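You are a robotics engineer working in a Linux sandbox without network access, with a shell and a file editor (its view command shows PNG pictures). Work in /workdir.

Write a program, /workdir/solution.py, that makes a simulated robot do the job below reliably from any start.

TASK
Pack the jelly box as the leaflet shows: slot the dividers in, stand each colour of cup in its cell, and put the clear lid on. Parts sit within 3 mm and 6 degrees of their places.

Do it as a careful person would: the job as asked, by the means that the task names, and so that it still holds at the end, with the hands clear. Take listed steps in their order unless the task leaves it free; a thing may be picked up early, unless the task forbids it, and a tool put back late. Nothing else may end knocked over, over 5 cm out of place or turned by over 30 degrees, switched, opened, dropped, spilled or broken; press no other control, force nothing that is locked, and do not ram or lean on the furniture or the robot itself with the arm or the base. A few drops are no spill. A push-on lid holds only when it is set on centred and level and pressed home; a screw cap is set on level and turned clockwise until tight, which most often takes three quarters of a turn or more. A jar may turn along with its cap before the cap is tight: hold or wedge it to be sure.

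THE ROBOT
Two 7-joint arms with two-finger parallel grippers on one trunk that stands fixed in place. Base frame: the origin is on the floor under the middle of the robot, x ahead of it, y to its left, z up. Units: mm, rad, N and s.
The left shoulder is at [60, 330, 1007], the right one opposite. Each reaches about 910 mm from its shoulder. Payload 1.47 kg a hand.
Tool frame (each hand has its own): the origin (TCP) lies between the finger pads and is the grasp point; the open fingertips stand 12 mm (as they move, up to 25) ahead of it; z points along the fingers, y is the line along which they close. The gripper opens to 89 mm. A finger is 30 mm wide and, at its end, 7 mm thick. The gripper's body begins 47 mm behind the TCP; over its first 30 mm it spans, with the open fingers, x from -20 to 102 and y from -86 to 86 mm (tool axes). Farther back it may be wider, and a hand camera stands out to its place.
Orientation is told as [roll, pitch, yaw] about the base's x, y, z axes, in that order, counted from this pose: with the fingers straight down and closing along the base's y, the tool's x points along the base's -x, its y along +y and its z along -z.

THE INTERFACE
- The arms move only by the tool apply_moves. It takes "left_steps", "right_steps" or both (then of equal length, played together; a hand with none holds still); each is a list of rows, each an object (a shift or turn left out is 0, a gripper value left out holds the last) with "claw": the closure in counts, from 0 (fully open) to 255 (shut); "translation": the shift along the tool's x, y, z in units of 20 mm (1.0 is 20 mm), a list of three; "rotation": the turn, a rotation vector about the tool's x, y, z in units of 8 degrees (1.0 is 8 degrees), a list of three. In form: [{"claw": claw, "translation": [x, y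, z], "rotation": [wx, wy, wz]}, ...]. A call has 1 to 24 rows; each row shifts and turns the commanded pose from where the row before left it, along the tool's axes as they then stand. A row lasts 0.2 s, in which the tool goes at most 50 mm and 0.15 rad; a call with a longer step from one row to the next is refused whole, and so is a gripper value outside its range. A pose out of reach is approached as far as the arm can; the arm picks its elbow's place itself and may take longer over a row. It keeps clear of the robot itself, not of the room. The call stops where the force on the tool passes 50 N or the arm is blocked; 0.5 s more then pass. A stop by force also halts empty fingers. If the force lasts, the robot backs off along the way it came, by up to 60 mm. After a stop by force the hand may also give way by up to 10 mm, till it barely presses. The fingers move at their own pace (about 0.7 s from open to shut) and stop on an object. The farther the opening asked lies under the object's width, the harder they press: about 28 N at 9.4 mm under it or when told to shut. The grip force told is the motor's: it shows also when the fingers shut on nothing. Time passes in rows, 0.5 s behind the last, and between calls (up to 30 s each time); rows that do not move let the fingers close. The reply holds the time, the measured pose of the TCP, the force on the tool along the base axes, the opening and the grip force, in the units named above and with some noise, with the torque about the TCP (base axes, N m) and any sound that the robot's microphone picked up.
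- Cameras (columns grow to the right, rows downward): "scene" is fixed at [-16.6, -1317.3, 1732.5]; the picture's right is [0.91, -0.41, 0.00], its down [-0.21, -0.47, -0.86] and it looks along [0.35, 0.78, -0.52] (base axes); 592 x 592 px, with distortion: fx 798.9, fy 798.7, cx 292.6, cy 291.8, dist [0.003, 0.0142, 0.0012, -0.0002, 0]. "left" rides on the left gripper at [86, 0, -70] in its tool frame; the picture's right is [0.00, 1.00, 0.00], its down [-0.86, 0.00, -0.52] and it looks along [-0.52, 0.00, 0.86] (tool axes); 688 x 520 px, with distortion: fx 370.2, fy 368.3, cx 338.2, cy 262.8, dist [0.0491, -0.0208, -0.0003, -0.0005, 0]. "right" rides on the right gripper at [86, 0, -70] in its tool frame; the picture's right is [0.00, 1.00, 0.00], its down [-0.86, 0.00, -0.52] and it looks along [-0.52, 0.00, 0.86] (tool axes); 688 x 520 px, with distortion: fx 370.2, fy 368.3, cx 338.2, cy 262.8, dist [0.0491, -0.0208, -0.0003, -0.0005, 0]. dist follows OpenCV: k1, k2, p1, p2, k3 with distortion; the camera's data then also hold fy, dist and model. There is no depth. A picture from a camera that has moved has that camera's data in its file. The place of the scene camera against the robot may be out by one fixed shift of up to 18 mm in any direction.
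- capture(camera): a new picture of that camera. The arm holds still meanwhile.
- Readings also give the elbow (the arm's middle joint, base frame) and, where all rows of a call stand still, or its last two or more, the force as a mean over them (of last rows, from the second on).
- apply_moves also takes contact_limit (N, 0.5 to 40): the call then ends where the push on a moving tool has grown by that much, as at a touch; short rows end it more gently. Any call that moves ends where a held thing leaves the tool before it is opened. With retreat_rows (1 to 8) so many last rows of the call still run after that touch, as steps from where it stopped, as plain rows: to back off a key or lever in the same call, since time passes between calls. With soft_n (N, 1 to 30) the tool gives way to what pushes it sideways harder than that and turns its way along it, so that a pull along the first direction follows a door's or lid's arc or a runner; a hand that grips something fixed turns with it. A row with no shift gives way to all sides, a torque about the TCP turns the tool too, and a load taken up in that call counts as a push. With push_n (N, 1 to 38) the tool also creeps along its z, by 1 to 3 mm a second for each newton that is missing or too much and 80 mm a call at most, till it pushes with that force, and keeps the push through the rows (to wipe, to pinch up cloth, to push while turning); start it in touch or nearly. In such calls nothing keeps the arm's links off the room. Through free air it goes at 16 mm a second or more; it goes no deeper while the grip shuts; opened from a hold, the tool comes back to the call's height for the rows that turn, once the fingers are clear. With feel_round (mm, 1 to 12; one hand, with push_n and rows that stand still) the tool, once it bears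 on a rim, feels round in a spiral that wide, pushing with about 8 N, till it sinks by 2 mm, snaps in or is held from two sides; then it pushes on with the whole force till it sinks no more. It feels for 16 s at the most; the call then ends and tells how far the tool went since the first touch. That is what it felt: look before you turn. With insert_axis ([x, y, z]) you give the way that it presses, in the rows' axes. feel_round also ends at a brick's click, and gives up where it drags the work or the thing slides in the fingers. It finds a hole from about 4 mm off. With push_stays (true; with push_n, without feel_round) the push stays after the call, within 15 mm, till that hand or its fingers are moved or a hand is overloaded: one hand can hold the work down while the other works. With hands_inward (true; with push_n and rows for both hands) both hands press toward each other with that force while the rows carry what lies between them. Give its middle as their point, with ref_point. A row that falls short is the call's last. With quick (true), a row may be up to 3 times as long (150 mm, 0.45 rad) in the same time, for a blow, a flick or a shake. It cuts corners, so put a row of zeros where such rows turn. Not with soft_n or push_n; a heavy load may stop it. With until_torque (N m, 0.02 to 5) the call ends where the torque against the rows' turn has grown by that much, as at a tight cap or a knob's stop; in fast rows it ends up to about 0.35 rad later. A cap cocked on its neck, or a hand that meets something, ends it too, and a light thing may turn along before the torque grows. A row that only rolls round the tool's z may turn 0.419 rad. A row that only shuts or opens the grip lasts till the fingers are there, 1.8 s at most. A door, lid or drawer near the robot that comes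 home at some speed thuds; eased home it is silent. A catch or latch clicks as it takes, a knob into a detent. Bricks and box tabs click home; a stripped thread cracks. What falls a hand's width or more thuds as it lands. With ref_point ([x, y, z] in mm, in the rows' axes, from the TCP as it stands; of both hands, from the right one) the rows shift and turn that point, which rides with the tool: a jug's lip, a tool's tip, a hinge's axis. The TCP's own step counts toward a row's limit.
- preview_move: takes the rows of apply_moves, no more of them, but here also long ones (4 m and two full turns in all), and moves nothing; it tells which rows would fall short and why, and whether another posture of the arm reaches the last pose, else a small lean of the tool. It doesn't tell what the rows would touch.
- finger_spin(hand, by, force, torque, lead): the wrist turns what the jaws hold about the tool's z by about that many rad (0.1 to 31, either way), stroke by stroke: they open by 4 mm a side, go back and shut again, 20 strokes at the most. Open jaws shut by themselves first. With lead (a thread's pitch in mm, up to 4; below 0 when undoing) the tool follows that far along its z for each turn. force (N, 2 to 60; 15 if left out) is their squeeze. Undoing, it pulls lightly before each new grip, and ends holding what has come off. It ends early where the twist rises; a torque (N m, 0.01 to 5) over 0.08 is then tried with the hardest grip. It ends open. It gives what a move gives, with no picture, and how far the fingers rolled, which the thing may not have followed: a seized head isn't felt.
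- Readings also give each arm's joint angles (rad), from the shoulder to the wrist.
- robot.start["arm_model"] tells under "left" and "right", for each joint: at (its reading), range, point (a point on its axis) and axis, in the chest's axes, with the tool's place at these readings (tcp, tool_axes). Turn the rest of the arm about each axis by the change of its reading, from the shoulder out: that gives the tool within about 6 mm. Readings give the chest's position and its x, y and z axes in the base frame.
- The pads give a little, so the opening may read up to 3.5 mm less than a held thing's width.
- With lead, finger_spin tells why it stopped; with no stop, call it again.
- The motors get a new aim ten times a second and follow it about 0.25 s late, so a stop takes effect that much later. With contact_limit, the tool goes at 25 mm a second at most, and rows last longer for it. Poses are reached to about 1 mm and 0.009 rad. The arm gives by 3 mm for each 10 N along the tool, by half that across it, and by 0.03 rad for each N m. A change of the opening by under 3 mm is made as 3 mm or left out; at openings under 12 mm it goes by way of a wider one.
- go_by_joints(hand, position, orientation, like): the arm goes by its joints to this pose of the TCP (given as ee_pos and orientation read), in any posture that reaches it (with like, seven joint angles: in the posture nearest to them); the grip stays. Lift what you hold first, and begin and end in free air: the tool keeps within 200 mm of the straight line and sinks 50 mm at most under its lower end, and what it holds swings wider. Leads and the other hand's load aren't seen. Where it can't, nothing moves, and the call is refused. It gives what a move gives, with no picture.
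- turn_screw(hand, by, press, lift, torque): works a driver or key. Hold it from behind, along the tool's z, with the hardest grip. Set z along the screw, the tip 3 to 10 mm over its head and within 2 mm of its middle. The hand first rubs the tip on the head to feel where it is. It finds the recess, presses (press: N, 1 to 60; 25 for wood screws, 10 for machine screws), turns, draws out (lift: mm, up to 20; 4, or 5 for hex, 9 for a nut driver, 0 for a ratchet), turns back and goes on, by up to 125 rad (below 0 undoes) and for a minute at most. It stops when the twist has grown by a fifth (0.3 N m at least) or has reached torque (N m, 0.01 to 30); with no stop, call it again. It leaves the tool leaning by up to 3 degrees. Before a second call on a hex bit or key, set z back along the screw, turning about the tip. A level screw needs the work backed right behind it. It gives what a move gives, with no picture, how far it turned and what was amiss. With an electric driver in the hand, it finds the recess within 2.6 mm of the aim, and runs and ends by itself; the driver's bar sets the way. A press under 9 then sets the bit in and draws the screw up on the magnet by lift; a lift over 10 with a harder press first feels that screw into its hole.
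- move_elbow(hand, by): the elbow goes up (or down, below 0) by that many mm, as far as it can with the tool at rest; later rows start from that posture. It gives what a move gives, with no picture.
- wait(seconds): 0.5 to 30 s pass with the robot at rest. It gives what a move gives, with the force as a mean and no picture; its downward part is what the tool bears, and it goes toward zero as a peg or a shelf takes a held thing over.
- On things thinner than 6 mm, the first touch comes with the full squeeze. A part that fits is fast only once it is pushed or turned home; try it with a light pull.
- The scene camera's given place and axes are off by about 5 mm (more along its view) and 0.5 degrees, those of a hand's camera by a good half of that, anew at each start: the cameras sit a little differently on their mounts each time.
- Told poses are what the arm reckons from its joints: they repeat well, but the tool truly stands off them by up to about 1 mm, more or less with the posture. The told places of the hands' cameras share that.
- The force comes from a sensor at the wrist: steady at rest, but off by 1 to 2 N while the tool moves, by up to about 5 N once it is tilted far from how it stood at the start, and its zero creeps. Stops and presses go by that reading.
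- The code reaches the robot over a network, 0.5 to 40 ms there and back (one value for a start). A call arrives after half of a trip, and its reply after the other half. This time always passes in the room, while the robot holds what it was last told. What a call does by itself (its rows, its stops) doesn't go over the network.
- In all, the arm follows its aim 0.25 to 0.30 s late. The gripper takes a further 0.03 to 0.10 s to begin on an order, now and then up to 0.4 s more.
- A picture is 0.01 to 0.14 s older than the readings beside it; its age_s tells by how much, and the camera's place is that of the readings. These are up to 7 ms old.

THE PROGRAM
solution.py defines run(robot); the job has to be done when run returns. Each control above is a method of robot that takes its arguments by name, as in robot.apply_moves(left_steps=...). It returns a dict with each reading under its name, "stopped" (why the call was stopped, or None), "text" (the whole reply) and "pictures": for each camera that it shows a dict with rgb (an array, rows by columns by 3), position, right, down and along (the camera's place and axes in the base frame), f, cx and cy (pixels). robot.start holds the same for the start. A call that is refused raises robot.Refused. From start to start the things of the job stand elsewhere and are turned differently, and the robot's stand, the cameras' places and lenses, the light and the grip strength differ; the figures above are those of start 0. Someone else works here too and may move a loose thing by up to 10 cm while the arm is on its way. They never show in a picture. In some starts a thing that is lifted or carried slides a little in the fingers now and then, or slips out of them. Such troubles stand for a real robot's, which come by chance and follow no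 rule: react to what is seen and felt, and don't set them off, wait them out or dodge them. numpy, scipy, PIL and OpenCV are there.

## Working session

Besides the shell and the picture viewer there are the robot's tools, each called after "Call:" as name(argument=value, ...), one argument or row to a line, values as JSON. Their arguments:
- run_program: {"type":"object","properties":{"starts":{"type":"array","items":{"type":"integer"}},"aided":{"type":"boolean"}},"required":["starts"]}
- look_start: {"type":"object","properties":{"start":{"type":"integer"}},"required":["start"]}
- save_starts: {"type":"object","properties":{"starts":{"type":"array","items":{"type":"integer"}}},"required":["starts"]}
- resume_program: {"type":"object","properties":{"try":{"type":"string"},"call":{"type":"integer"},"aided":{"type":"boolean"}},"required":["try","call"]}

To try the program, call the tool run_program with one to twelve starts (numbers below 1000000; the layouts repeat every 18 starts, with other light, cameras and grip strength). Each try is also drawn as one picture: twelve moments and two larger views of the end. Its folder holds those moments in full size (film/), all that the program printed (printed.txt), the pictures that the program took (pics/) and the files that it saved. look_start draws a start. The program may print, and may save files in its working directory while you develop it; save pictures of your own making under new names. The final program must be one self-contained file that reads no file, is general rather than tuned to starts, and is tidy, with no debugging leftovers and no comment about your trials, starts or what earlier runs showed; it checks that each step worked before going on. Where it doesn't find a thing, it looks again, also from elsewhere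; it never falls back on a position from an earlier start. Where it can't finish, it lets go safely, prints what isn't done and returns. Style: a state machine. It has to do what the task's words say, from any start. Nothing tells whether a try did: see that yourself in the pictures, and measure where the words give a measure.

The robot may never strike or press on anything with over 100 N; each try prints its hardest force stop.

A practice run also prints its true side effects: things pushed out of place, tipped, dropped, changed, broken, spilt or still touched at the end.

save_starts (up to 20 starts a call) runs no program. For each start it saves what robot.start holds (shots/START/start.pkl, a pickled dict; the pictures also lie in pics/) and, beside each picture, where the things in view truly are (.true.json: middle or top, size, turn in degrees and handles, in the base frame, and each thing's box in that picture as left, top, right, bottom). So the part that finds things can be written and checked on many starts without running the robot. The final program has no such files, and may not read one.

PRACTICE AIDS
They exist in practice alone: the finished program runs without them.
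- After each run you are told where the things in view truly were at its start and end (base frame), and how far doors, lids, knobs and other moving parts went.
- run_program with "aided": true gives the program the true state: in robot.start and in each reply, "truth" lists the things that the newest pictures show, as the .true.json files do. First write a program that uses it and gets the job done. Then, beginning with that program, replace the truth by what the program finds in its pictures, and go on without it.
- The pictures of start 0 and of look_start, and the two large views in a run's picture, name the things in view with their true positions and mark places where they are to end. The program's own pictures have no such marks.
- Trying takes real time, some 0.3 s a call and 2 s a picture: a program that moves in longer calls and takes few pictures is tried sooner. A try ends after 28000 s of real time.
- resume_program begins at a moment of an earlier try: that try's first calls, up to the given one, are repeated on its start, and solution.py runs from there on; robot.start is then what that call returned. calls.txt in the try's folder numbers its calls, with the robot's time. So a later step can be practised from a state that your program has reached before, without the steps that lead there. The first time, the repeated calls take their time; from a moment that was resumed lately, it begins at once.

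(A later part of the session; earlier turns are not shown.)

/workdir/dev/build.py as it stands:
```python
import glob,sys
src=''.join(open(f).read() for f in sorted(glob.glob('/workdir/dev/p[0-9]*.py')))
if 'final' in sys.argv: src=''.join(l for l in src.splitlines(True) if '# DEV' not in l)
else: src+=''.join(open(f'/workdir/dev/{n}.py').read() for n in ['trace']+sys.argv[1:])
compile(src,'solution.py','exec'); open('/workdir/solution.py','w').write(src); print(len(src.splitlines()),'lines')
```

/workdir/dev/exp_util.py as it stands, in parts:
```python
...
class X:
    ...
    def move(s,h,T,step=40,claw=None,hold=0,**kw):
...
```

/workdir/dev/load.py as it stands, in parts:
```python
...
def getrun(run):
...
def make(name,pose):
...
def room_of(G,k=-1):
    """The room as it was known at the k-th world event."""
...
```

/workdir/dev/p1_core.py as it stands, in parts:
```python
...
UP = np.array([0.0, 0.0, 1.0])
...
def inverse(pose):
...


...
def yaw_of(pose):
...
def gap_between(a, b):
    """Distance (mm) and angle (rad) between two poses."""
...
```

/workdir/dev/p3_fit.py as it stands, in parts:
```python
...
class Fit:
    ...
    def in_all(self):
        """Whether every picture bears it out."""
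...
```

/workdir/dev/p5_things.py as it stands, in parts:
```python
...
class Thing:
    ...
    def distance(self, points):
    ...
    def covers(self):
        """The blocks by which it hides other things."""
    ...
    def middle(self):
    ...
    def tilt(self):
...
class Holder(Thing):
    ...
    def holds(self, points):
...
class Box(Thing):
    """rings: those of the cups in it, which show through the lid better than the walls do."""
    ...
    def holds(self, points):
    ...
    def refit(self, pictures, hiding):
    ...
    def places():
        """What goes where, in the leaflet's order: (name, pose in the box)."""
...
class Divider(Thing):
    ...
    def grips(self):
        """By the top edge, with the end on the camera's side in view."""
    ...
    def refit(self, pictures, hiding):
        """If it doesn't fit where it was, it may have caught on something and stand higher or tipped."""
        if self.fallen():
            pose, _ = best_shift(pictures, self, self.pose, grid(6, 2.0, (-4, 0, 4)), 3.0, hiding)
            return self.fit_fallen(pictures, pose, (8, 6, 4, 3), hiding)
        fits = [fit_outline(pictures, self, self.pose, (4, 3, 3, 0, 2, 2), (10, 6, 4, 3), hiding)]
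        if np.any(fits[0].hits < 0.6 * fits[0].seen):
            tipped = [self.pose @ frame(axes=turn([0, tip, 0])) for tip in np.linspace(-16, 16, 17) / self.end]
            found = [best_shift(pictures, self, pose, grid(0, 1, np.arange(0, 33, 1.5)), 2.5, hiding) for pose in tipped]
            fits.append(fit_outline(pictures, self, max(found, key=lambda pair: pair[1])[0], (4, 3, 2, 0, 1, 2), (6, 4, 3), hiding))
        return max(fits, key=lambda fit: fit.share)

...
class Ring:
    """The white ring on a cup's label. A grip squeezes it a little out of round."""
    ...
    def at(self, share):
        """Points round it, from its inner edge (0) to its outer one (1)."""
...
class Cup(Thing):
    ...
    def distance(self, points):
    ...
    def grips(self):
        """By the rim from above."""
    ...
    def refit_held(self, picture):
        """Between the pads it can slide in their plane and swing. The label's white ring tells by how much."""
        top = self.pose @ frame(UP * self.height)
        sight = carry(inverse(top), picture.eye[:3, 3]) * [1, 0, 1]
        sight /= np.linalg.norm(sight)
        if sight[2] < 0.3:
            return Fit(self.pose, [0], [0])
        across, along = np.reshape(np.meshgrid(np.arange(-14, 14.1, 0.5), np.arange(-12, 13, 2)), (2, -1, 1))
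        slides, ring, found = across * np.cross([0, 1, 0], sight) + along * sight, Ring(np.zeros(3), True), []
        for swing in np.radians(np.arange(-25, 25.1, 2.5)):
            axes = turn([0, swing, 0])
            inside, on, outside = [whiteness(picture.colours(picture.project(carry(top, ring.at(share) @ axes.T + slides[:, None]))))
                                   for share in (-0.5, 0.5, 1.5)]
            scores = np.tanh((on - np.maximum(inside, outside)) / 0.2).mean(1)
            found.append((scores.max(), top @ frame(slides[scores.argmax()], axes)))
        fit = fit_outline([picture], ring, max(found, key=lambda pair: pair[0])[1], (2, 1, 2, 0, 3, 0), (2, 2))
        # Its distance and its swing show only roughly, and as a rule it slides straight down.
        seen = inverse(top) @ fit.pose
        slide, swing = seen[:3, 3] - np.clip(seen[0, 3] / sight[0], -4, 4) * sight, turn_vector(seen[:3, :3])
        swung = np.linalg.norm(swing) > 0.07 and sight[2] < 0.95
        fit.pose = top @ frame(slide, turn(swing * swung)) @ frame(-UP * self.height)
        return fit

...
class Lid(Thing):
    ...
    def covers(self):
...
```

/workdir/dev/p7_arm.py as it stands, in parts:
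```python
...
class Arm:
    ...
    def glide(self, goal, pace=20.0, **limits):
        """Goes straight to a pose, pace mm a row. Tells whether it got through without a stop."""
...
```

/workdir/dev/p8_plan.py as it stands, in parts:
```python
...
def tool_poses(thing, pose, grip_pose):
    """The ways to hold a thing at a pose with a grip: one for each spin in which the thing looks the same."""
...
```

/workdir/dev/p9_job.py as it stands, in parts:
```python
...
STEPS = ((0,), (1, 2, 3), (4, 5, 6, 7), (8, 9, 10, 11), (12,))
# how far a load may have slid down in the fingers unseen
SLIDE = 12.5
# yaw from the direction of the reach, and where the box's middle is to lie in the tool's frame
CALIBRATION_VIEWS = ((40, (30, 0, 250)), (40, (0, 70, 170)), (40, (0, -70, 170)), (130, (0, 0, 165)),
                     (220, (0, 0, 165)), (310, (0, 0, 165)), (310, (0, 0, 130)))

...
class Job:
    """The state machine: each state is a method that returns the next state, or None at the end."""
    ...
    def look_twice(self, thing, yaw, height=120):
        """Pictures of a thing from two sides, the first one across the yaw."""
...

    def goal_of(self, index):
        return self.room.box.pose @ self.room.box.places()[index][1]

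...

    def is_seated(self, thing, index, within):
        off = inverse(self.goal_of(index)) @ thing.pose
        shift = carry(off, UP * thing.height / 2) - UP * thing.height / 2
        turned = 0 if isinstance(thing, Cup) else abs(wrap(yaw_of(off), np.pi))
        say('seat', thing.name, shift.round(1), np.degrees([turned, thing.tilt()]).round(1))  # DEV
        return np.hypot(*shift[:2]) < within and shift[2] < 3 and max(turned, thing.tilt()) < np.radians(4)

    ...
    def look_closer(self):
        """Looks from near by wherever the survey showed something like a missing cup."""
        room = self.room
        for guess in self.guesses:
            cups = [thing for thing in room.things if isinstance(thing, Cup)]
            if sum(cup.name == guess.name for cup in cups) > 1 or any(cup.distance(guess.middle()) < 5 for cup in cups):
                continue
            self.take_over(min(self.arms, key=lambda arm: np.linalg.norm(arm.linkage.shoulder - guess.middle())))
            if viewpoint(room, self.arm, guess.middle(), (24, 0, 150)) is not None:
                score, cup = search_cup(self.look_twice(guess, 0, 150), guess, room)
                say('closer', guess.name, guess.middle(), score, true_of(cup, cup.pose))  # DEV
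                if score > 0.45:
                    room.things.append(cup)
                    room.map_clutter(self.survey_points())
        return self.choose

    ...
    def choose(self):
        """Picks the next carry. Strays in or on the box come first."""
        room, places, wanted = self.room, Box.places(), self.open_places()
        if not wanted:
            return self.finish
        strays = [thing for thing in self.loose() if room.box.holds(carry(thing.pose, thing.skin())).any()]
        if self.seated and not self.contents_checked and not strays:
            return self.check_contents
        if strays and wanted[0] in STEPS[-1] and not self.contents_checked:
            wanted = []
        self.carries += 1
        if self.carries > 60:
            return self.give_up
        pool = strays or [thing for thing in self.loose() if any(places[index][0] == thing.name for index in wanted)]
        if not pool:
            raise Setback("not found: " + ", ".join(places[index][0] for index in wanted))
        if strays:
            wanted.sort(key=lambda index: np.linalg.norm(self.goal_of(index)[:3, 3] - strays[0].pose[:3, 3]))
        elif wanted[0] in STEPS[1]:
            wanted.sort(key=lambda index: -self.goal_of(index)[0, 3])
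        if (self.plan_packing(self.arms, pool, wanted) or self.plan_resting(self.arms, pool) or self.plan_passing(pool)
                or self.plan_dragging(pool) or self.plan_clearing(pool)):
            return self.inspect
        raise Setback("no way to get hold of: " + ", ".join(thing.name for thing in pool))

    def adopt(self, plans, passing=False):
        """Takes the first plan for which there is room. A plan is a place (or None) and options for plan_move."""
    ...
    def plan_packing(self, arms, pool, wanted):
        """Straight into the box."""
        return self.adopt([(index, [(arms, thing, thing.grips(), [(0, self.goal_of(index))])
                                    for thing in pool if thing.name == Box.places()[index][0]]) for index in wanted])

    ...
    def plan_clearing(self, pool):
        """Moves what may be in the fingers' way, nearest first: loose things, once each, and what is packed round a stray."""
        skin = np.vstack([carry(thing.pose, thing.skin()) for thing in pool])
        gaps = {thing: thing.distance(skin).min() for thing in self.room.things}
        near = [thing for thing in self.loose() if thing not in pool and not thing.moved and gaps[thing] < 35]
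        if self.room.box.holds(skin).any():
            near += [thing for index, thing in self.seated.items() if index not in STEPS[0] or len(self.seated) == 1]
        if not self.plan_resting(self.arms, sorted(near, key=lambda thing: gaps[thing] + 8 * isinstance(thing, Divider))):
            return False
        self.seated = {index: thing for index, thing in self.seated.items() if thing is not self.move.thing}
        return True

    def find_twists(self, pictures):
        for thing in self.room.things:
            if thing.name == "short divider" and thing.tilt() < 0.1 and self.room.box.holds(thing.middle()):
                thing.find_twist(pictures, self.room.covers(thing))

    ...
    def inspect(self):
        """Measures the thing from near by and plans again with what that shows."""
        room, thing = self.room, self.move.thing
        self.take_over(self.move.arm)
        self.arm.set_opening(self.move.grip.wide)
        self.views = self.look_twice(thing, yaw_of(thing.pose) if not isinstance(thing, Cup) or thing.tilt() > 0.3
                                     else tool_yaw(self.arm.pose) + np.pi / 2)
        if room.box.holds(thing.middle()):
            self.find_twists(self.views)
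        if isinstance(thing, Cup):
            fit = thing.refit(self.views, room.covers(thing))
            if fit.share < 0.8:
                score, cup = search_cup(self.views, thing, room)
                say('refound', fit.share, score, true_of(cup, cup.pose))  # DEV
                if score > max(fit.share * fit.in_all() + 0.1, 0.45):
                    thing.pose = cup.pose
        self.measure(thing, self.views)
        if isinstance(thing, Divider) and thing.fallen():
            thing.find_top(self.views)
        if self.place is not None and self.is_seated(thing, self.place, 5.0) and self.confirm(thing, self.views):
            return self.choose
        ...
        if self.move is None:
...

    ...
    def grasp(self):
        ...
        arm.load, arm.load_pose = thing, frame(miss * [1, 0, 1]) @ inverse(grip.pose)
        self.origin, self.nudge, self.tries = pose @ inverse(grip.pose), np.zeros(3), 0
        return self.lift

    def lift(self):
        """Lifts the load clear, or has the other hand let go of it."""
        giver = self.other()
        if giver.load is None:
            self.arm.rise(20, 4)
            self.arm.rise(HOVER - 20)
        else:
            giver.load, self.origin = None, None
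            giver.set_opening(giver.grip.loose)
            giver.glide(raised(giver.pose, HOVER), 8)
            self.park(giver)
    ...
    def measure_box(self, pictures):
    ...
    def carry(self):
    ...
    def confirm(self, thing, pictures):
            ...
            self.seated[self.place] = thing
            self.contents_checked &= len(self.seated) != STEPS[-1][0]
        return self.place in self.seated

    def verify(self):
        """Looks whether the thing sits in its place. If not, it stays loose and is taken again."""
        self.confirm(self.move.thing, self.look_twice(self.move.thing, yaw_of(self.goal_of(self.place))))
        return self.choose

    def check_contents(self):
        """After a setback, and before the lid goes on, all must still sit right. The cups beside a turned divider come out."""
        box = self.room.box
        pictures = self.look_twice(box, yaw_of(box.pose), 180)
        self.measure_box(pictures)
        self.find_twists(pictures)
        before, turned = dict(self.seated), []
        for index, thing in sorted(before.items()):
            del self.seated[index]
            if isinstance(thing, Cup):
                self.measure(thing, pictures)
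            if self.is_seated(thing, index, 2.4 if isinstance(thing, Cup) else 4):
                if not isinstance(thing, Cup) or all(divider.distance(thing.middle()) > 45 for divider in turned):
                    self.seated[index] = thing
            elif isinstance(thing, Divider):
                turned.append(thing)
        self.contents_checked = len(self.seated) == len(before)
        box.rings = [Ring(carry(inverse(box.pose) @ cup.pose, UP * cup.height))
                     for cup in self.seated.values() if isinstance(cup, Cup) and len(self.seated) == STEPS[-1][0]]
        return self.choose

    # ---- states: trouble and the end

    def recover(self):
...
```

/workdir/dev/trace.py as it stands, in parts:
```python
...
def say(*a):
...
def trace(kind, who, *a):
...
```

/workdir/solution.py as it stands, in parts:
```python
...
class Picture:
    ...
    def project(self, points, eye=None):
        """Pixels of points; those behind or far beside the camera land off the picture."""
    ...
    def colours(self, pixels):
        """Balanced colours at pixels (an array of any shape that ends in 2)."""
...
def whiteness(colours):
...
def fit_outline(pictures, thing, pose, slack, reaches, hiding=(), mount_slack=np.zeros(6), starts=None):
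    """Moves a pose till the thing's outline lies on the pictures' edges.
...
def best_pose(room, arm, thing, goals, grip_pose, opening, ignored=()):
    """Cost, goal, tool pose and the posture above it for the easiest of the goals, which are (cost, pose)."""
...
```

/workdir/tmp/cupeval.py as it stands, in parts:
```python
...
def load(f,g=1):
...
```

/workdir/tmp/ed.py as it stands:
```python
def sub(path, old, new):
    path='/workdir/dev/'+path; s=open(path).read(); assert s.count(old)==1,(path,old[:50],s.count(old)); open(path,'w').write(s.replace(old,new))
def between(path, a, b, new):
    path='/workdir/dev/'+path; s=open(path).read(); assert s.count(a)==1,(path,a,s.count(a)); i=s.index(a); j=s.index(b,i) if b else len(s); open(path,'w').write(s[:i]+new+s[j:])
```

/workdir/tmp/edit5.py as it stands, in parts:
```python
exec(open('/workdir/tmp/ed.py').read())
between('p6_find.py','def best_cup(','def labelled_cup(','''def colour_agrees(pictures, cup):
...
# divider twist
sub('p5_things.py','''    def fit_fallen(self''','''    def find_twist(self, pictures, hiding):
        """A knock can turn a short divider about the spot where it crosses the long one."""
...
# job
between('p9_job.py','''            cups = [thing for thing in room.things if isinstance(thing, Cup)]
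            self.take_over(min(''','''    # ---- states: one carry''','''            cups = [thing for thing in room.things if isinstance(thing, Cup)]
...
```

Call:
run_program(
  starts=[44,113],
  aided=true,
)

```text
start 44: the program ran to its end; ended at 1336 s after 994 calls; force stops 0; side effects: none; picture: runs/021_start44/film.png
truly, at the start (base frame, mm): blue gift box base middle [575.0, 60.0, 784.0], turned -90.0 degrees; long divider middle [449.0, -195.0, 789.0], turned -90.0 degrees; short divider middle [485.0, -135.0, 789.0], turned -90.0 degrees; short divider middle [485.0, -255.0, 789.0], turned -90.0 degrees; short divider middle [521.0, -195.0, 789.0], turned -90.0 degrees; red jelly cup middle [550.0, 378.0, 792.0], turned -73.0 degrees; orange jelly cup middle [457.0, -46.0, 792.0], turned 167.0 degrees; green jelly cup middle [414.0, 282.0, 792.0], turned -109.0 degrees; purple jelly cup middle [433.0, 355.0, 792.0], turned 156.0 degrees; red jelly cup middle [596.0, 218.0, 792.0], turned 74.0 degrees; orange jelly cup middle [648.0, 394.0, 792.0], turned -97.0 degrees; green jelly cup middle [505.0, 264.0, 792.0], turned 73.0 degrees; purple jelly cup middle [460.0, 92.0, 792.0], turned 41.0 degrees; clear lid middle [628.0, -195.0, 808.0], turned -90.0 degrees; divider holder middle [485.0, -195.0, 777.0], turned -90.0 degrees; brown work board middle [555.0, 60.0, 764.0], turned -90.0 degrees
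truly, at the end (base frame, mm): blue gift box base middle [578.0, 60.0, 784.0], turned -91.0 degrees; long divider middle [581.0, 55.0, 801.0], turned -90.0 degrees; short divider middle [581.0, 5.0, 807.0], turned 2.0 degrees; short divider middle [582.0, 55.0, 801.0], turned 3.0 degrees; short divider middle [580.0, 106.0, 800.0], turned 11.0 degrees; red jelly cup middle [550.0, 378.0, 792.0], turned -73.0 degrees; orange jelly cup middle [447.0, 79.0, 792.0], turned -117.0 degrees; green jelly cup middle [553.0, 34.0, 796.0], turned 175.0 degrees; purple jelly cup middle [433.0, 355.0, 792.0], turned 156.0 degrees; red jelly cup middle [555.0, 136.0, 796.0], turned 74.0 degrees; orange jelly cup middle [648.0, 394.0, 792.0], turned -97.0 degrees; green jelly cup middle [505.0, 264.0, 792.0], turned 73.0 degrees; purple jelly cup middle [552.0, -16.0, 796.0], turned 67.0 degrees; clear lid middle [628.0, -195.0, 808.0], turned -90.0 degrees
drop purple cup 0.75
setback: the purple cup has slipped out of the fingers
drop red cup 0.75
setback: the red cup has slipped out of the fingers
setback: the short divider doesn't go in
setback: something is in the way of the short divider
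setback: something is in the way of the short divider
setback: something is in the way of the short divider
setback: something is in the way of the short divider
Not done: short divider, orange cup, red cup, red cup, orange cup, green cup, purple cup, lid

start 113: the program ran to its end; ended at 3417 s after 2474 calls; force stops 0; side effects: none; picture: runs/021_start113/film.png
truly, at the start (base frame, mm): blue gift box base middle [675.0, 10.0, 784.0], turned -90.0 degrees; long divider middle [549.0, -245.0, 789.0], turned -90.0 degrees; short divider middle [585.0, -185.0, 789.0], turned -90.0 degrees; short divider middle [585.0, -305.0, 789.0], turned -90.0 degrees; short divider middle [621.0, -245.0, 789.0], turned -90.0 degrees; red jelly cup middle [709.0, 290.0, 792.0], turned -156.0 degrees; orange jelly cup middle [549.0, 421.0, 777.0], turned -6.0 degrees; green jelly cup middle [702.0, 372.0, 792.0], turned -98.0 degrees; purple jelly cup middle [567.0, 99.0, 792.0], turned -55.0 degrees; red jelly cup middle [782.0, 344.0, 792.0], turned -54.0 degrees; orange jelly cup middle [530.0, 321.0, 792.0], turned 108.0 degrees; green jelly cup middle [626.0, 365.0, 792.0], turned 69.0 degrees; purple jelly cup middle [561.0, 230.0, 792.0], turned -70.0 degrees; clear lid middle [728.0, -245.0, 808.0], turned -90.0 degrees; divider holder middle [585.0, -245.0, 777.0], turned -90.0 degrees; brown work board middle [655.0, 10.0, 764.0], turned -90.0 degrees
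truly, at the end (base frame, mm): blue gift box base middle [677.0, 10.0, 784.0], turned -90.0 degrees; long divider middle [677.0, 10.0, 788.0], turned -90.0 degrees; short divider middle [676.0, 60.0, 788.0], turned 1.0 degrees; short divider middle [676.0, 10.0, 788.0], turned -180.0 degrees; short divider middle [677.0, -41.0, 788.0], turned 0.0 degrees; red jelly cup middle [651.0, 85.0, 796.0], turned 92.0 degrees; orange jelly cup middle [703.0, -15.0, 796.0], turned -93.0 degrees; green jelly cup middle [702.0, 35.0, 796.0], turned -39.0 degrees; purple jelly cup middle [701.0, 85.0, 796.0], turned -8.0 degrees; red jelly cup middle [702.0, -66.0, 796.0], turned -85.0 degrees; orange jelly cup middle [652.0, 35.0, 796.0], turned 48.0 degrees; green jelly cup middle [651.0, -14.0, 796.0], turned -21.0 degrees; purple jelly cup middle [652.0, -65.0, 796.0], turned -85.0 degrees; clear lid middle [677.0, 9.0, 812.0], turned -90.0 degrees
setback: the short divider has slipped out of the fingers
drop purple cup 0.2
setback: the purple cup has slipped out of the fingers
setback: the fingers missed the orange cup
drop red cup 0.75
setback: the red cup has slipped out of the fingers
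setback: the orange cup is not where it was
drop red cup 0.2
setback: the red cup has slipped out of the fingers
setback: the orange cup is not where it was
drop purple cup 0.75
setback: the purple cup has slipped out of the fingers
setback: the purple cup is not where it was
setback: the purple cup is not where it was
setback: the purple cup is not where it was
drop lid 1.0
setback: the lid has slipped out of the fingers
setback: the purple cup is not where it was
The box is packed and the lid is on.
```

```bash
cd /workdir; awk '/DROP red/{f=1} f' runs/021_start44/log.txt | grep -v " leg " | cut -c1-200 | head -150
```

```text
878 DROP red cup 0.75 [563.4 155.5 894.7]
880 DIP red cup 32.30 0.20
880 SETBACK the red cup has slipped out of the fingers 
880 == recover p131 cpu106
880 == survey p131 cpu106
972 == recognise p155 cpu108
972 box [np.float64(0.85), np.float64(0.85)]
972 [('gre', 0, 1.0), ('red', 0, 1.0), ('ora', 0, 1.0), ('pur', 0, 0.94)]
972 [('red', 84, 0.6), ('red', 0, 0.59), ('red', 84, 0.48), ('red', 0, 0.41), ('red', 0, 0.4)]
972 world lon[ 0.5 -0.5 -1.5] sho[ 0.8 -1.3 -0.2] sho[0.1 0.1 0.6] sho[-0.1  0.1 -1.1] pur[ 1.2 -1.2 -0.5] gre[ 0.3 -1.1 -0.3] ora[ 0.4 -0.6 -0.3] lid[ 0.4 -0.8 -0.2] gre[ 1.  -1.  -0.1] red[ 1.  -1. 
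972 == look_closer p155 cpu131
1012 closer red cup [737.  323.  775.9] 0.40 err[163.8 -56.6  15.7] tilt 82/0
1028 closer red cup [539.  119.  795.9] 0.79 err[-0.1  0.4  1.5] tilt 51/48
1028 == choose p159 cpu156
1028 == inspect p159 cpu167
1060 fit orange cup p160 [102 142] [144 144] moved [-0.2 -0.7 -0.2] [0. 0. 0.] err[-0.3 -0.4 -0.6] tilt 0/0
1060 == grasp p161 cpu169
1064 fit orange cup p161 [ 92 141 143] [144 144 144] moved [-0.1 -0.  -0.2] [0. 0. 0.] err[-0.3 -0.3 -0.8] tilt 0/0
1075 grip orange cup left cost 0 9 [0.3 0.2 0.7] 35.60 7.90 
1075 == lift p162 cpu169
1078 == carry p162 cpu169
1080 == set_down p162 cpu170
1094 down -0.40 [-0.  -0.1] [-0.4  0.1  2.9 20.   0.  10. ]
1094 == let_go p162 cpu170
1098 == choose p162 cpu170
1098 == inspect p162 cpu171
1106 refound 0.75 0.75 err[-0.3  0.5  1. ] tilt 50/49
1106 fit red cup p163 [155 122] [224 144] moved [ 0.4 -0.1 -0.1] [-0.2 -0.1  0.1] err[-0.3  0.4  1.1] tilt 50/49
1106 seat red cup [-5.2  1.5  3.2] [ 0.  50.4]
1106 == grasp p164 cpu182
1120 fit red cup p164 [145 121 119] [220 143 142] moved [ 0.5  0.1 -0.5] [ 0.5 -0.2 -0.4] err[-0.2  0.4  0.4] tilt 50/49
1131 grip red cup left cost 12 32 [-0.7  0.6 -0.2] 36.10 8.80 
1131 == lift p165 cpu182
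1134 == carry p165 cpu182
1138 held red cup p165 [86] [86] moved [0.  0.1 1. ] [0. 0. 0.] err[ 0.3 -0.4  1.6] tilt 0/2
1138 fit box p165 [139] [159] moved [ 0.  -0.3  0. ] [ 0.   0.  -0.6] err[-0.1 -0.  -0.1] tilt 0/0 yaw0.5
1138 == align p166 cpu183
1140 held red cup p166 [86] [86] moved [ 0.  0. -0.] [0. 0. 0.] err[-0.  -0.5  1.6] tilt 0/3
1140 fit box p166 [111] [124] moved [ 0.1 -0.1  0. ] [ 0.  0. -0.] err[-0.   0.1 -0.1] tilt 0/0 yaw0.5
1140 == set_down p167 cpu183
1152 down 1.90 [0.3 0.3] [ 0.9 -0.6  3.3 30.  60.  20. ]
1152 == let_go p167 cpu183
1156 == verify p167 cpu183
1161 fit box p168 [66] [100] moved [-0.2 -1.1 -0. ] [0. 0. 0.] err[ 1.1 -0.2 -0.1] tilt 0/0 yaw0.5
1161 fit box p168 [172] [215] moved [-0.2  1.2 -0. ] [ 0.  0. -0.] err[-0.2 -0.3 -0.1] tilt 0/0 yaw0.5
1161 fit red cup p168 [135 142] [144 144] moved [-0.3 -0.9 -0.6] [0. 0. 0.] err[ 0.1 -0.3 -0.7] tilt 0/0
1161 seat red cup [ 1.  -0.8 -0.6] [0. 0.]
1161 == choose p169 cpu184
1161 == check_contents p169 cpu184
1168 fit box p170 [225] [265] moved [ 0.5  0.3 -0. ] [ 0.  0. -0.] err[-0.4  0.1 -0.1] tilt 0/0 yaw0.5
1168 fit box p170 [164] [179] moved [-0.1 -0.2 -0. ] [0.  0.  0.1] err[-0.2  0.1 -0.1] tilt 0/0 yaw0.6
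1168 seat long divider [ 0.6  0.1 -1.4] [0.1 0.6]
1168 seat short divider [-0.3  0.2 -0.1] [3.4 0.3]
1168 seat short divider [0.5 0.3 0.7] [0.2 0.6]
1168 seat short divider [ 0.5  0.4 -1. ] [14.   0.3]
1168 fit purple cup p170 [ 98 104] [144 144] moved [-0.7 -0.   0.3] [0. 0. 0.] err[-0.3 -0.2 -0.2] tilt 0/0
1168 seat purple cup [-0.7  0.3 -0.1] [0. 0.]
1168 fit green cup p170 [101 106] [144 144] moved [-0.1  0.2 -0.1] [0. 0. 0.] err[-0.9  0.1 -0.3] tilt 0/0
1168 seat green cup [-0.9  0.2 -0.2] [0. 0.]
1168 fit red cup p170 [137  62] [144  69] moved [-0.2  0.1 -0.1] [0. 0. 0.] err[ 0.  -0.2 -0.8] tilt 0/0
1168 seat red cup [ 0.8 -0.9 -0.7] [0. 0.]
1168 == choose p171 cpu185
1168 == inspect p171 cpu185
1175 fit short divider p172 [59 52] [60 54] moved [-0.2  0.3  1.6] [-0.  -0.7 -0.2] err[-0.7 -0.5  0.5] tilt 0/0 yaw0.4
1175 seat short divider [-0.2  0.1  0.5] [13.9  0.4]
1175 == grasp p173 cpu187
1182 fit short divider p173 [59 52 53] [60 54 54] moved [-0.  0. -0.] [ 0.   0.1 -0.1] err[-0.7 -0.5  0.4] tilt 0/0 yaw0.4
1193 grip short divider left cost 0 18 [ 0.2  0.5 -1. ] 2.40 24.60 
1193 == lift p174 cpu187
1196 == carry p174 cpu187
1199 held short divider p174 [30] [30] moved [-0.  0.  0.] [0. 0. 0.] err[-0.7 -0.5  1.1] tilt 0/1 yaw0.0
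1199 fit box p174 [160] [220] moved [-0.6 -0.6 -0. ] [ 0.  0. -0.] err[ 0.4 -0.6 -0.1] tilt 0/0 yaw0.6
1199 == align p175 cpu187
1202 held short divider p175 [30] [30] moved [-0.3 -0.  -0. ] [0. 0. 0.] err[-0.4 -0.3  1.3] tilt 0/0 yaw0.5
1202 fit box p175 [171] [235] moved [ 0.3  0.1 -0. ] [ 0.  0. -0.] err[ 0.3 -0.3 -0.1] tilt 0/0 yaw0.6
1202 == set_down p176 cpu187
1210 down 35.30 [-0.6 -0.2] [-0.7  0.   2.6 10.  30.   0. ]
1210 caught at [23.5  3.7 -0. ] nudge [-1.  -0.2  0. ]
1212 == align p176 cpu187
1214 held short divider p176 [30] [30] moved [-0.  0. -0.] [0. 0. 0.] err[ 0.3 -0.6  1. ] tilt 0/1 yaw0.5
1214 fit box p176 [153] [197] moved [-0.3 -0.  -0. ] [0.  0.  0.1] err[ 0.4 -0.5 -0.1] tilt 0/0 yaw0.6
1214 == set_down p177 cpu187
1224 down 34.50 [0.1 0.4] [  0.1   0.    2.   10.  170.   10. ]
1224 caught at [-62.6   5.    0. ] nudge [ 0.  -0.2  0. ]
1225 == align p177 cpu187
1227 held short divider p177 [30] [30] moved [-0.  0.  0.] [0. 0. 0.] err[-0.4  0.2  0.6] tilt 0/1 yaw0.5
1227 fit box p177 [170] [233] moved [ 0.3 -0.  -0. ] [ 0.   0.  -0.1] err[ 0.4 -0.3 -0.1] tilt 0/0 yaw0.5
1227 == set_down p178 cpu187
1244 down 29.70 [ 0.7 -0.2] [ -0.2  -0.2   4.    0.  110.   10. ]
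1244 caught at [-1.   1.9  0. ] nudge [ 0.5 -1.1  0. ]
1245 == align p178 cpu187
1247 held short divider p178 [30] [30] moved [0. 0. 0.] [0. 0. 0.] err[-0.1 -0.5  0.8] tilt 1/0 yaw-0.5
1247 fit box p178 [157] [197] moved [-0.  -0.1 -0. ] [ 0.  0. -0.] err[ 0.5 -0.3 -0.1] tilt 0/0 yaw0.5
1247 == set_down p179 cpu187
1260 down 29.80 [0. 1.] [ 0.1 -0.1  2.5 10.  40.  10. ]
1260 caught at [ 6.9  5.5 -0. ] nudge [-0.3 -1.7  0. ]
1262 == align p179 cpu187
1264 held short divider p179 [30] [30] moved [-0.  0. -0.] [0. 0. 0.] err[0.  0.4 1.2] tilt 0/1 yaw-0.5
1264 fit box p179 [166] [235] moved [ 0.4 -0.  -0. ] [ 0.   0.  -0.1] err[ 0.5 -0.9 -0.1] tilt 0/0 yaw0.4
1264 == set_down p180 cpu187
1273 down 28.80 [0.5 0.2] [ -0.3   0.2   3.6 -50.   80.   20. ]
1273 caught at [  5.4 -16.4   0. ] nudge [-0.6 -0.8  0. ]
1274 SETBACK the short divider doesn't go in 
1274 == recover p180 cpu187
1274 == carry p180 cpu188
1276 == set_down p180 cpu188
1286 down 28.70 [-0.1 -0.3] [  0.1   0.    2.7 -30.   40.   10. ]
1288 SETBACK something is in the way of the short divider 
1288 == recover p180 cpu188
1288 == carry p180 cpu188
1290 == set_down p180 cpu189
1299 down 28.70 [ 0.1 -0.6] [  0.1   0.1   2.5 -20.   90.    0. ]
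1301 SETBACK something is in the way of the short divider 
1301 == recover p180 cpu189
1301 == carry p180 cpu189
1302 == set_down p180 cpu189
1312 down 29.30 [0.3 0.2] [ 0.5 -0.3  2.5  0.  70.   0. ]
1314 SETBACK something is in the way of the short divider 
1314 == recover p180 cpu189
1314 == carry p180 cpu190
1315 == set_down p180 cpu190
1325 down 28.70 [-0.5 -0.2] [ -0.1   0.4   2.5 -50.   20.   10. ]
1327 SETBACK something is in the way of the short divider 
1327 == give_up p180 cpu190
```

```bash
cd /workdir; python3 dev/brief.py 021_start113 | cut -c1-200 | tail -70
```

```text
# 021_start113 3412 == finish p541 cpu631
163 world 12 []
249 lond r c0/14 o2 slid[9.8, -0.0, -4.0]-9.5 HERR[-0.4, -9.0, -5.1] slid[-8.5, -0.0, 3.8]9.5 HERR[0.3, 0.1, -2.9] HERR[0.2, 0.5, -2.7] d-3 seat[-0.8, 0.3, 0.2]
312 shod r c0/12 o2 d-1 seat[0.8, -0.6, -2.2]
377 shod r c0/13 o2 d-1 seat[0.1, -0.1, 0.0]
443 shod r c10/22 o2 DIP(0.00,22.40)
  !! lift 445 SETBACK the short divider has slipped out of the fingers 
521 world 13 []
 CHECK_CONTENTS
585 shod l c10/26 o2 d1 seat[0.4, -0.3, 0.3]
655 purc r c0/9 o36 DIP(32.00,0.10)
  !! lift 663 SETBACK the purple cup has slipped out of the fingers 
760 world 12 []
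 CHECK_CONTENTS
834 purc l c12/22 o36 slid[-0.0, 0.1, -3.3]0.0 d1 seat[0.7, -0.5, -0.1]
889 grec l c0/15 o36 d1 seat[1.5, 0.1, -0.2]
945 orac l c0/12 o29
  !! grasp 948 SETBACK the fingers missed the orange cup 
1024 world 12 []
 CHECK_CONTENTS
1112 orac l c0/12 o36 d0 seat[-0.1, -0.9, -0.2]
1167 redc l c0/13 o36 DIP(32.00,0.00)
  !! lift 1174 SETBACK the red cup has slipped out of the fingers 
1254 world 12 []
 CHECK_CONTENTS ERR(che ora  p207 [1.1, 1.2, -2.7])
  !! check_contents 1308 SETBACK the orange cup is not where it was 
1404 world 12 []
 CHECK_CONTENTS
1504 redc l c0/12 o36 d0 seat[0.4, -0.7, -0.7]
1556 grec l c12/24 o36 d0 seat[-0.7, -0.5, 0.0]
1613 redc l c24/37 o36 DIP(32.00,0.10)
  !! lift 1620 SETBACK the red cup has slipped out of the fingers 
1702 world 12 []
 CHECK_CONTENTS
  !! check_contents 1756 SETBACK the orange cup is not where it was 
1831 world 12 []
 CHECK_CONTENTS
1922 redc l c12/44 o36 d1 seat[-0.7, 0.6, 0.3]
1990 orac l c40/52 o35 d-0
2036 orac l c12/34 o36 d1 seat[0.7, -0.0, 0.2]
2101 purc l c40/49 o35 d-1
2148 purc l c0/21 o36 DIP(32.00,0.00)
  !! lift 2156 SETBACK the purple cup has slipped out of the fingers 
2250 world 12 []
2333 redc l c0/11 o36 d0
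2393 grec l c24/41 o36 d-1 ERR(ins pur  p367 [-0.4, 0.9, 2.7])
2457 purc l c47/75 o36 d1 CHECK_CONTENTS
2513 redc l c0/12 o36 d-0 seat[0.2, -0.7, 0.1]
2564 grec l c12/30 o36 d1 seat[-0.9, 0.2, 0.1]
2618 purc l c0/19 o36 d1 seat[-0.1, 0.3, -0.1] CHECK_CONTENTS ERR(che pur  p393 [-0.1, -0.7, -3.1]) ERR(che red  p393 [0.7, -0.4, -2.8])
  !! check_contents 2661 SETBACK the purple cup is not where it was 
2745 world 13 []
 CHECK_CONTENTS
  !! check_contents 2781 SETBACK the purple cup is not where it was 
2865 world 13 []
 CHECK_CONTENTS ERR(che pur  p447 [-0.2, -0.8, -2.6])
  !! check_contents 2901 SETBACK the purple cup is not where it was 
2999 world 13 []
 CHECK_CONTENTS
3074 lidl r c10/20 o40 DIP(29.60,0.00)
  !! lift 3081 SETBACK the lid has slipped out of the fingers 
3155 world 13 []
3199 lidl l c10/22 o40 d0 CHECK_CONTENTS ERR(che pur  p507 [-0.0, -0.7, -2.6])
  !! check_contents 3230 SETBACK the purple cup is not where it was 
3316 world 13 []
 CHECK_CONTENTS
3377 lidl l c10/18 o40 d-1 seat[-1.0, -0.6, -0.3]
```

```bash
cd /workdir; cat > tmp/n3.py <<'EOF'
exec(open('/workdir/dev/load.py').read())
G=getrun('021_start44')
for i in (173,174,175,179):
    print(i,[(t['name'][:5],t['centre'],t['yaw'],t['tilt']) for t in G['pics'][i]['truth'] if 'divider' in t['name']])
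EOF
python3 tmp/n3.py; grep -n -B2 "SETBACK the .* is not where" runs/021_start113/log.txt | cut -c1-170; grep -B8 "missed the orange" runs/021_start113/log.txt | cut -c1-170;  grep -A14 "^1024 world" runs/021_start113/log.txt | cut -c1-170; grep closer runs/021_start113/log.txt | grep -v == | cut -c1-130
```

```text
173 [('long ', [578.0, 59.0, 788.0], -90.0, 0), ('short', [578.0, 9.0, 788.0], 0.0, 1), ('short', [578.0, 59.0, 788.0], -4.0, 0), ('short', [579.0, 110.0, 788.0], 13.0, 0)]
174 [('long ', [580.0, 59.0, 814.0], -88.0, 1), ('short', [582.0, 9.0, 814.0], 3.0, 0), ('short', [580.0, 59.0, 814.0], 1.0, 1), ('short', [586.0, 125.0, 851.0], 0.0, 1)]
175 [('long ', [578.0, 54.0, 801.0], -90.0, 21), ('short', [578.0, 4.0, 807.0], 3.0, 21), ('short', [579.0, 54.0, 801.0], 3.0, 18), ('short', [587.0, 94.0, 835.0], -1.0, 0)]
179 [('long ', [582.0, 54.0, 801.0], -91.0, 21), ('short', [581.0, 5.0, 807.0], 2.0, 21), ('short', [582.0, 55.0, 801.0], 3.0, 19), ('short', [587.0, 93.0, 835.0], 0.0, 1)]
331-1308 seat green cup [ 1.3 -0.4 -0.4] [0. 0.]
332-1308 fit orange cup p207 [ 12 118] [144 144] moved [ 1.  -1.3 -2.4] [0. 0. 0.] err[ 1.1  1.2 -2.7] tilt 0/0
333:1308 SETBACK the orange cup is not where it was 
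--
448-1756 seat green cup [ 1.5 -0.4 -0.2] [0. 0.]
449-1756 fit orange cup p282 [ 23 116] [144 144] moved [-0.   1.3  0.4] [0. 0. 0.] err[ 0.8  0.7 -0.5] tilt 0/0
450:1756 SETBACK the orange cup is not where it was 
--
735-2661 seat green cup [-1.3 -0.5 -0.4] [0. 0.]
736-2661 fit purple cup p393 [142  12] [144  81] moved [ 0.3  0.  -1.5] [0. 0. 0.] err[ 0.6  1.1 -1.7] tilt 0/0
737:2661 SETBACK the purple cup is not where it was 
--
774-2781 seat green cup [-0.8 -0.3  0.8] [0. 0.]
775-2781 fit purple cup p421 [142  21] [144  80] moved [0.3 0.1 0.2] [0. 0. 0.] err[ 0.9  0.9 -0.1] tilt 0/0
776:2781 SETBACK the purple cup is not where it was 
--
813-2901 seat green cup [-1.3 -0.5  0.1] [0. 0.]
814-2901 fit purple cup p447 [142   7] [144  81] moved [-0.   0.1 -1.8] [0. 0. 0.] err[ 0.5  1.  -2.2] tilt 0/0
815:2901 SETBACK the purple cup is not where it was 
--
910-3230 seat green cup [-0.9 -0.4  0.1] [0. 0.]
911-3230 fit purple cup p507 [143  11] [144  81] moved [-0.3  0.1 -0.5] [0. 0. 0.] err[ 0.6  0.9 -1. ] tilt 0/0
912:3230 SETBACK the purple cup is not where it was 
921 seat green cup [ 1.5  0.1 -0.2] [0. 0.]
921 == choose p141 cpu155
921 == inspect p141 cpu156
932 fit orange cup p142 [136 143] [144 144] moved [ 0.8  1.2 -0. ] [0. 0. 0.] err[ 0.8  0.2 -0.1] tilt 0/0
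932 seat orange cup [287.  119.8  -4. ] [0. 0.]
932 == grasp p143 cpu157
934 fit orange cup p143 [125 143 136] [144 144 144] moved [-0.1 -0.  -0.4] [0. 0. 0.] err[ 0.7  0.2 -0.5] tilt 0/0
945 grip orange cup left cost 0 12 [-0.4  0.1  0. ] 29.20 0.00 
948 SETBACK the fingers missed the orange cup 
1024 world lon[ 0.4 -1.   0.1] sho[ 1.5 -0.1 -0.1] sho[ 0.3 -1.1 -2.3] sho[0.7 0.6 0.2] pur[ 0.6 -0.5 -0.2] gre[ 0.5 -0.2 -0.3] lid[ 0.4 -0.1 -0.5] red[ 0.   0.  -0.1] gr
1024 == look_closer p168 cpu189
1066 closer purple cup [563.   98.  784.9] 0.79 err[ 1.3  0.4 -2.2] tilt 83/84
1066 == choose p170 cpu207
1066 == check_contents p170 cpu207
1089 fit box p171 [253] [298] moved [-0.3 -0.4  0. ] [ 0.   0.  -0.2] err[ 1.1 -0.5 -0.1] tilt 0/0 yaw0.4
1089 fit box p171 [197] [214] moved [-0.1 -0.2  0. ] [ 0.   0.  -0.1] err[ 1.3 -0.6 -0.1] tilt 0/0 yaw0.2
1089 seat long divider [-0.8  0.3  0.2] [0.1 0.1]
1089 seat short divider [-0.9 -0.1  0. ] [1.  0.2]
1089 seat short divider [-1.2  0.4 -2.2] [0.1 0. ]
1089 seat short divider [-0.6 -0.3  0.3] [0.4 0. ]
1089 fit purple cup p171 [137  64] [144  64] moved [ 0.1 -0.3 -0.4] [0. 0. 0.] err[ 0.9 -0.4 -0.6] tilt 0/0
1089 seat purple cup [ 1.1 -0.5 -0.5] [0. 0.]
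1089 fit green cup p171 [133 128] [144 144] moved [ 0.  -0.3 -0.3] [0. 0. 0.] err[ 1.3 -0.5 -0.6] tilt 0/0
1089 seat green cup [ 1.5 -0.1 -0.5] [0. 0.]
206 closer orange cup [855.8 310.  783. ] 0.46 err[307.6 -11.   11. ] tilt 0/0
790 closer purple cup [563.   98.  784.9] 0.77 err[ 0.5 -0.4 -2. ] tilt 84/84
1066 closer purple cup [563.   98.  784.9] 0.79 err[ 1.3  0.4 -2.2] tilt 83/84
1289 closer purple cup [563.   98.  784.9] 0.77 err[ 1.3 -0.1 -1.3] tilt 83/84
1451 closer purple cup [563.   98.  784.9] 0.80 err[ 1.1  0.2 -1.2] tilt 82/84
1736 closer purple cup [560.   98.  784.9] 0.79 err[ 1.5  0.2 -1.6] tilt 86/84
1863 closer purple cup [563.   98.  784.9] 0.77 err[ 1.4  0.  -1.5] tilt 84/84
2285 closer purple cup [704.   83.  795.9] 0.70 err[ 1.5  0.5 -2.2] tilt 59/60
```

```bash
cd /workdir; ls -l --time-style=full-iso runs/020_start39/log.txt runs/020_start44/log.txt runs/021_start44/log.txt runs/021_start113/log.txt; ls -l --time-style=full-iso runs/021_start113/pics | sed -n '2p;$p'
cat > tmp/edit6.py <<'EOF'
exec(open('/workdir/tmp/ed.py').read())
sub('p9_job.py','''    def is_seated(self, thing, index, within):''','''    def slot_of(self, thing):
        """The place of a short divider that is slotted in, though perhaps turned; else None."""
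        slots = [index for index in STEPS[1] if gap_between(thing.pose, self.goal_of(index))[0] < 6]
        return slots[0] if slots and thing.name == "short divider" and thing.tilt() < 0.1 else None

    def is_seated(self, thing, index, within):''')
sub('p9_job.py','''        return self.adopt([(index, [(arms, thing, thing.grips(), [(0, self.goal_of(index))])
                                    for thing in pool if thing.name == Box.places()[index][0]]) for index in wanted])''',
'''        return self.adopt([(index, [(arms, thing, thing.grips(), [(0, self.goal_of(index))]) for thing in pool
                                    if thing.name == Box.places()[index][0] and self.slot_of(thing) in (None, index)])
                           for index in wanted])''')
sub('p9_job.py','''            if thing.name == "short divider" and thing.tilt() < 0.1 and self.room.box.holds(thing.middle()):
''','''            if self.slot_of(thing) is not None:
''')
sub('p9_job.py','''np.zeros(3), 0
        return self.lift

''','''np.zeros(3), 0
        return self.lift if self.slot_of(thing) is None else self.straighten

    def straighten(self):
        """A short divider that is turned in its slot is wedged there, so it is turned back where it stands."""
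        arm, thing = self.arm, self.move.thing
        options = tool_poses(thing, self.goal_of(self.slot_of(thing)), inverse(arm.load_pose))
        self.target = min(options, key=lambda pose: gap_between(pose, arm.pose)[1])
        arm.glide(self.target, 2, contact_limit=8)
        say('straightened', arm.stopped, arm.wrench, gap_between(arm.pose, self.target))  # DEV
        return self.lift if self.place is None else self.let_go

''')
sub('p9_job.py','''            self.contents_checked &= len(self.seated) != STEPS[-1][0]
''','')
sub('p9_job.py','''yaw_of(self.goal_of(self.place))))
        return self.choose
''','''yaw_of(self.goal_of(self.place))))
        self.contents_checked &= len(self.seated) != STEPS[-1][0]
        return self.choose
''')
between('p9_job.py','    def check_contents(self):','    # ---- states: trouble and the end','''    def check_contents(self):
        """After a setback, and before the lid goes on, all must still sit right.

        What is in doubt counts as loose again, and so do the cups beside a turned divider."""
        room = self.room
        pictures = self.look_twice(room.box, yaw_of(room.box.pose), 180)
        self.measure_box(pictures)
        self.find_twists(pictures)
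        turned = [thing for index, thing in self.seated.items()
                  if isinstance(thing, Divider) and not self.is_seated(thing, index, 4)]
        doubtful = list(turned)
        for index, cup in self.seated.items():
            if isinstance(cup, Cup):
                fit = cup.refit(pictures, room.covers(cup))
                trace('fit', self, cup, fit)  # DEV
                if (fit.share < 0.35 or not self.is_seated(Cup(fit.pose, cup.colour), index, 2.4)
                        or any(divider.distance(cup.middle()) < 45 for divider in turned)):
                    doubtful.append(cup)
        self.unseat(doubtful)
        self.contents_checked = True
        return self.choose

''')
sub('p9_job.py','''        self.seated = {index: thing for index, thing in self.seated.items() if thing is not self.move.thing}
''','''        self.unseat([self.move.thing])
''')
sub('p9_job.py','''    def goal_of(self, index):''','''    def unseat(self, things):
        self.seated = {index: thing for index, thing in self.seated.items() if thing not in things}

    def goal_of(self, index):''')
sub('p9_job.py','''        if strays and wanted[0] in STEPS[-1] and not self.contents_checked:
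''','''        room.box.rings = [Ring(carry(inverse(room.box.pose) @ cup.pose, UP * cup.height))
                          for cup in self.seated.values() if isinstance(cup, Cup) and wanted[0] in STEPS[-1]]
        if strays and wanted[0] in STEPS[-1] and not self.contents_checked:
''')
sub('p9_job.py','if score > 0.45:','if score > SURE:')
sub('p9_job.py','fit.in_all() + 0.1, 0.45):','fit.in_all() + 0.1, SURE):')
sub('p9_job.py','''SLIDE = 12.5
''','''SLIDE = 12.5
# the score from which a cup that was searched for in close pictures counts as found
SURE = 0.55
''')
EOF
python3 tmp/edit6.py; sed -n '/def choose/,/def adopt/p' dev/p9_job.py
```

```text
-rw-r--r-- 1 agent agent 37658 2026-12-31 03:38:00.794135549 +0000 runs/020_start39/log.txt
-rw-r--r-- 1 agent agent 17023 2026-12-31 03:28:46.990803522 +0000 runs/020_start44/log.txt
-rw-r--r-- 1 agent agent 59289 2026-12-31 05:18:20.129673162 +0000 runs/021_start113/log.txt
-rw-r--r-- 1 agent agent 25093 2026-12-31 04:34:04.614607037 +0000 runs/021_start44/log.txt
-rw-r--r-- 1 agent agent    273 1970-01-01 00:00:00.000000000 +0000 000_left.json
-rw-r--r-- 1 agent agent 585174 1970-01-01 00:00:00.000000000 +0000 997_left.png
    def choose(self):
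        """Picks the next carry. Strays in or on the box come first."""
        room, places, wanted = self.room, Box.places(), self.open_places()
        if not wanted:
            return self.finish
        strays = [thing for thing in self.loose() if room.box.holds(carry(thing.pose, thing.skin())).any()]
        if self.seated and not self.contents_checked and not strays:
            return self.check_contents
        room.box.rings = [Ring(carry(inverse(room.box.pose) @ cup.pose, UP * cup.height))
                          for cup in self.seated.values() if isinstance(cup, Cup) and wanted[0] in STEPS[-1]]
        if strays and wanted[0] in STEPS[-1] and not self.contents_checked:
            wanted = []
        self.carries += 1
        if self.carries > 60:
            return self.give_up
        pool = strays or [thing for thing in self.loose() if any(places[index][0] == thing.name for index in wanted)]
        if not pool:
            raise Setback("not found: " + ", ".join(places[index][0] for index in wanted))
        if strays:
            wanted.sort(key=lambda index: np.linalg.norm(self.goal_of(index)[:3, 3] - strays[0].pose[:3, 3]))
        elif wanted[0] in STEPS[1]:
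            wanted.sort(key=lambda index: -self.goal_of(index)[0, 3])
        if (self.plan_packing(self.arms, pool, wanted) or self.plan_resting(self.arms, pool) or self.plan_passing(pool)
                or self.plan_dragging(pool) or self.plan_clearing(pool)):
            return self.inspect
        raise Setback("no way to get hold of: " + ", ".join(thing.name for thing in pool))

    def adopt(self, plans, passing=False):
```

```bash
cd /workdir; cat > tmp/edit6.py <<'EOF'
exec(open('/workdir/tmp/ed.py').read())
between('p9_job.py','    def slot_of(self, thing):','    def is_seated(self','''    def place_of(self, thing):
        """The place in which a thing already stands, though perhaps a little off or turned; else None."""
        for index, (name, _) in enumerate(Box.places()):
            if name == thing.name and thing.tilt() < 0.1 and gap_between(thing.pose, self.goal_of(index))[0] < 6:
                return index
        return None

''')
sub('p9_job.py','self.slot_of(thing) in (None, index)','self.place_of(thing) in (None, index)')
sub('p9_job.py','if self.slot_of(thing) is not None:','if self.place_of(thing) in STEPS[1]:')
sub('p9_job.py','return self.lift if self.slot_of(thing) is None else self.straighten','return self.straighten if self.place_of(thing) in STEPS[1] else self.lift')
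sub('p9_job.py','self.goal_of(self.slot_of(thing))','self.goal_of(self.place_of(thing))')
EOF
python3 tmp/edit6.py; grep -n slot_of dev/p*.py
cat > tmp/n4.py <<'EOF'
exec(open('/workdir/dev/load.py').read())
def setup(run,n):
    G=getrun(run); e=[e for e in G['events'] if e['kind']=='fit' and e['name']=='box' and e['n']==n][0]
    k=max(i for i,w in enumerate([w for w in G['events'] if w['kind']=='world']) if w['n']<=n)
    room,arms,P=room_of(G,k); room.box=Box(e['box']); room.things=[make(*t) for t in e['things']]
    job=Job.__new__(Job); job.room,job.arms,job.arm=room,arms,arms[1]; job.carries=0; job.contents_checked=False; job.seated={}
    job.seated={job.place_of(t):t for t in room.things if job.place_of(t) is not None}
    job.look_twice=lambda *a: G['P'][n-2:n]
    return job
for run,n in (('021_start44',171),('021_start113',208),('021_start113',394)):
    job=setup(run,n); print(run,n,sorted(job.seated))
    job.check_contents(); print(' after',sorted(job.seated))
    s=job.choose(); print(' ',s.__name__,job.move.thing.name,job.place,job.place_of(job.move.thing),len(job.room.box.rings))
    if run=='021_start44':
        arm=job.arm=job.move.arm; th=job.move.thing; g=job.move.grip
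        arm.pose=best_pose(job.room,arm,th,[(0,th.pose)],g.pose,g.wide)[2]; arm.load=th; arm.load_pose=inverse(g.pose); arm.wrench=0
        arm._rows=lambda rows,**k: print('  rows',np.round([r['translation']+r['rotation'] for r in rows],2),k)
        print(job.straighten().__name__, gap_between(arm.pose,job.target))
EOF
python3 tmp/n4.py; python3 dev/build.py final; python3 tmp/unused.py; awk 'length>130{print FILENAME": "FNR": "length}' solution.py; grep -n "say(\|trace(\|DEV\|open(" solution.py
```

```text
021_start44 171 [0, 1, 2, 3, 4, 5, 7]
 after [0, 1, 2, 4, 5]
  inspect short divider 3 3 0
  rows [[ 0.  -0.1 -0.   0.  -0.   0.4]
 [-0.  -0.1 -0.   0.  -0.   0.4]
 [-0.  -0.1 -0.   0.  -0.   0.4]
 [-0.  -0.1 -0.   0.  -0.   0.4]] {'contact_limit': 8}
let_go (np.float64(5.817804743135456), np.float64(0.24495384371651716))
021_start113 208 [0, 1, 2, 3, 4, 5, 6]
 after [0, 1, 2, 3, 4, 5, 6]
  inspect red cup 7 None 0
021_start113 394 [0, 1, 2, 3, 4, 5, 6, 7, 8, 9, 10, 11]
 after [0, 1, 2, 3, 4, 5, 6, 7, 8, 9, 10, 11]
  inspect lid 12 None 8
2262 lines
unused: ['_']
undefined: []
solution.py: 771: 132
solution.py: 898: 133
```

```bash
cd /workdir; sed -n '771p;898p' solution.py; cat > tmp/edit6.py <<'EOF'
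exec(open('/workdir/tmp/ed.py').read())
sub('p5_things.py','''            fits.append(fit_outline(pictures, self, max(found, key=lambda pair: pair[1])[0], (4, 3, 2, 0, 1, 2), (6, 4, 3), hiding))
''','''            pose, _ = max(found, key=lambda pair: pair[1])
            fits.append(fit_outline(pictures, self, pose, (4, 3, 2, 0, 1, 2), (6, 4, 3), hiding))
''')
sub('p5_things.py','''            inside, on, outside = [whiteness(picture.colours(picture.project(carry(top, ring.at(share) @ axes.T + slides[:, None]))))
                                   for share in (-0.5, 0.5, 1.5)]
''','''            circles = [carry(top, ring.at(share) @ axes.T + slides[:, None]) for share in (-0.5, 0.5, 1.5)]
            inside, on, outside = [whiteness(picture.colours(picture.project(circle))) for circle in circles]
''')
EOF
python3 tmp/edit6.py; python3 dev/build.py final; python3 tmp/unused.py; awk 'length>130{print FILENAME": "FNR": "length}' solution.py; grep -n "#" solution.py | grep -v -- "----"; cp solution.py tmp/final_a.py
```

```text
            fits.append(fit_outline(pictures, self, max(found, key=lambda pair: pair[1])[0], (4, 3, 2, 0, 1, 2), (6, 4, 3), hiding))
            inside, on, outside = [whiteness(picture.colours(picture.project(carry(top, ring.at(share) @ axes.T + slides[:, None]))))
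2263 lines
unused: ['_']
undefined: []
240:# hue, its spread and its drift in glare (degrees), and the saturations between which the likeness rises from 0 to 1
904:        # Its distance and its swing show only roughly, and as a rule it slides straight down.
1702:# how far a load may have slid down in the fingers unseen
1704:# the score from which a cup that was searched for in close pictures counts as found
1706:# yaw from the direction of the reach, and where the box's middle is to lie in the tool's frame
```

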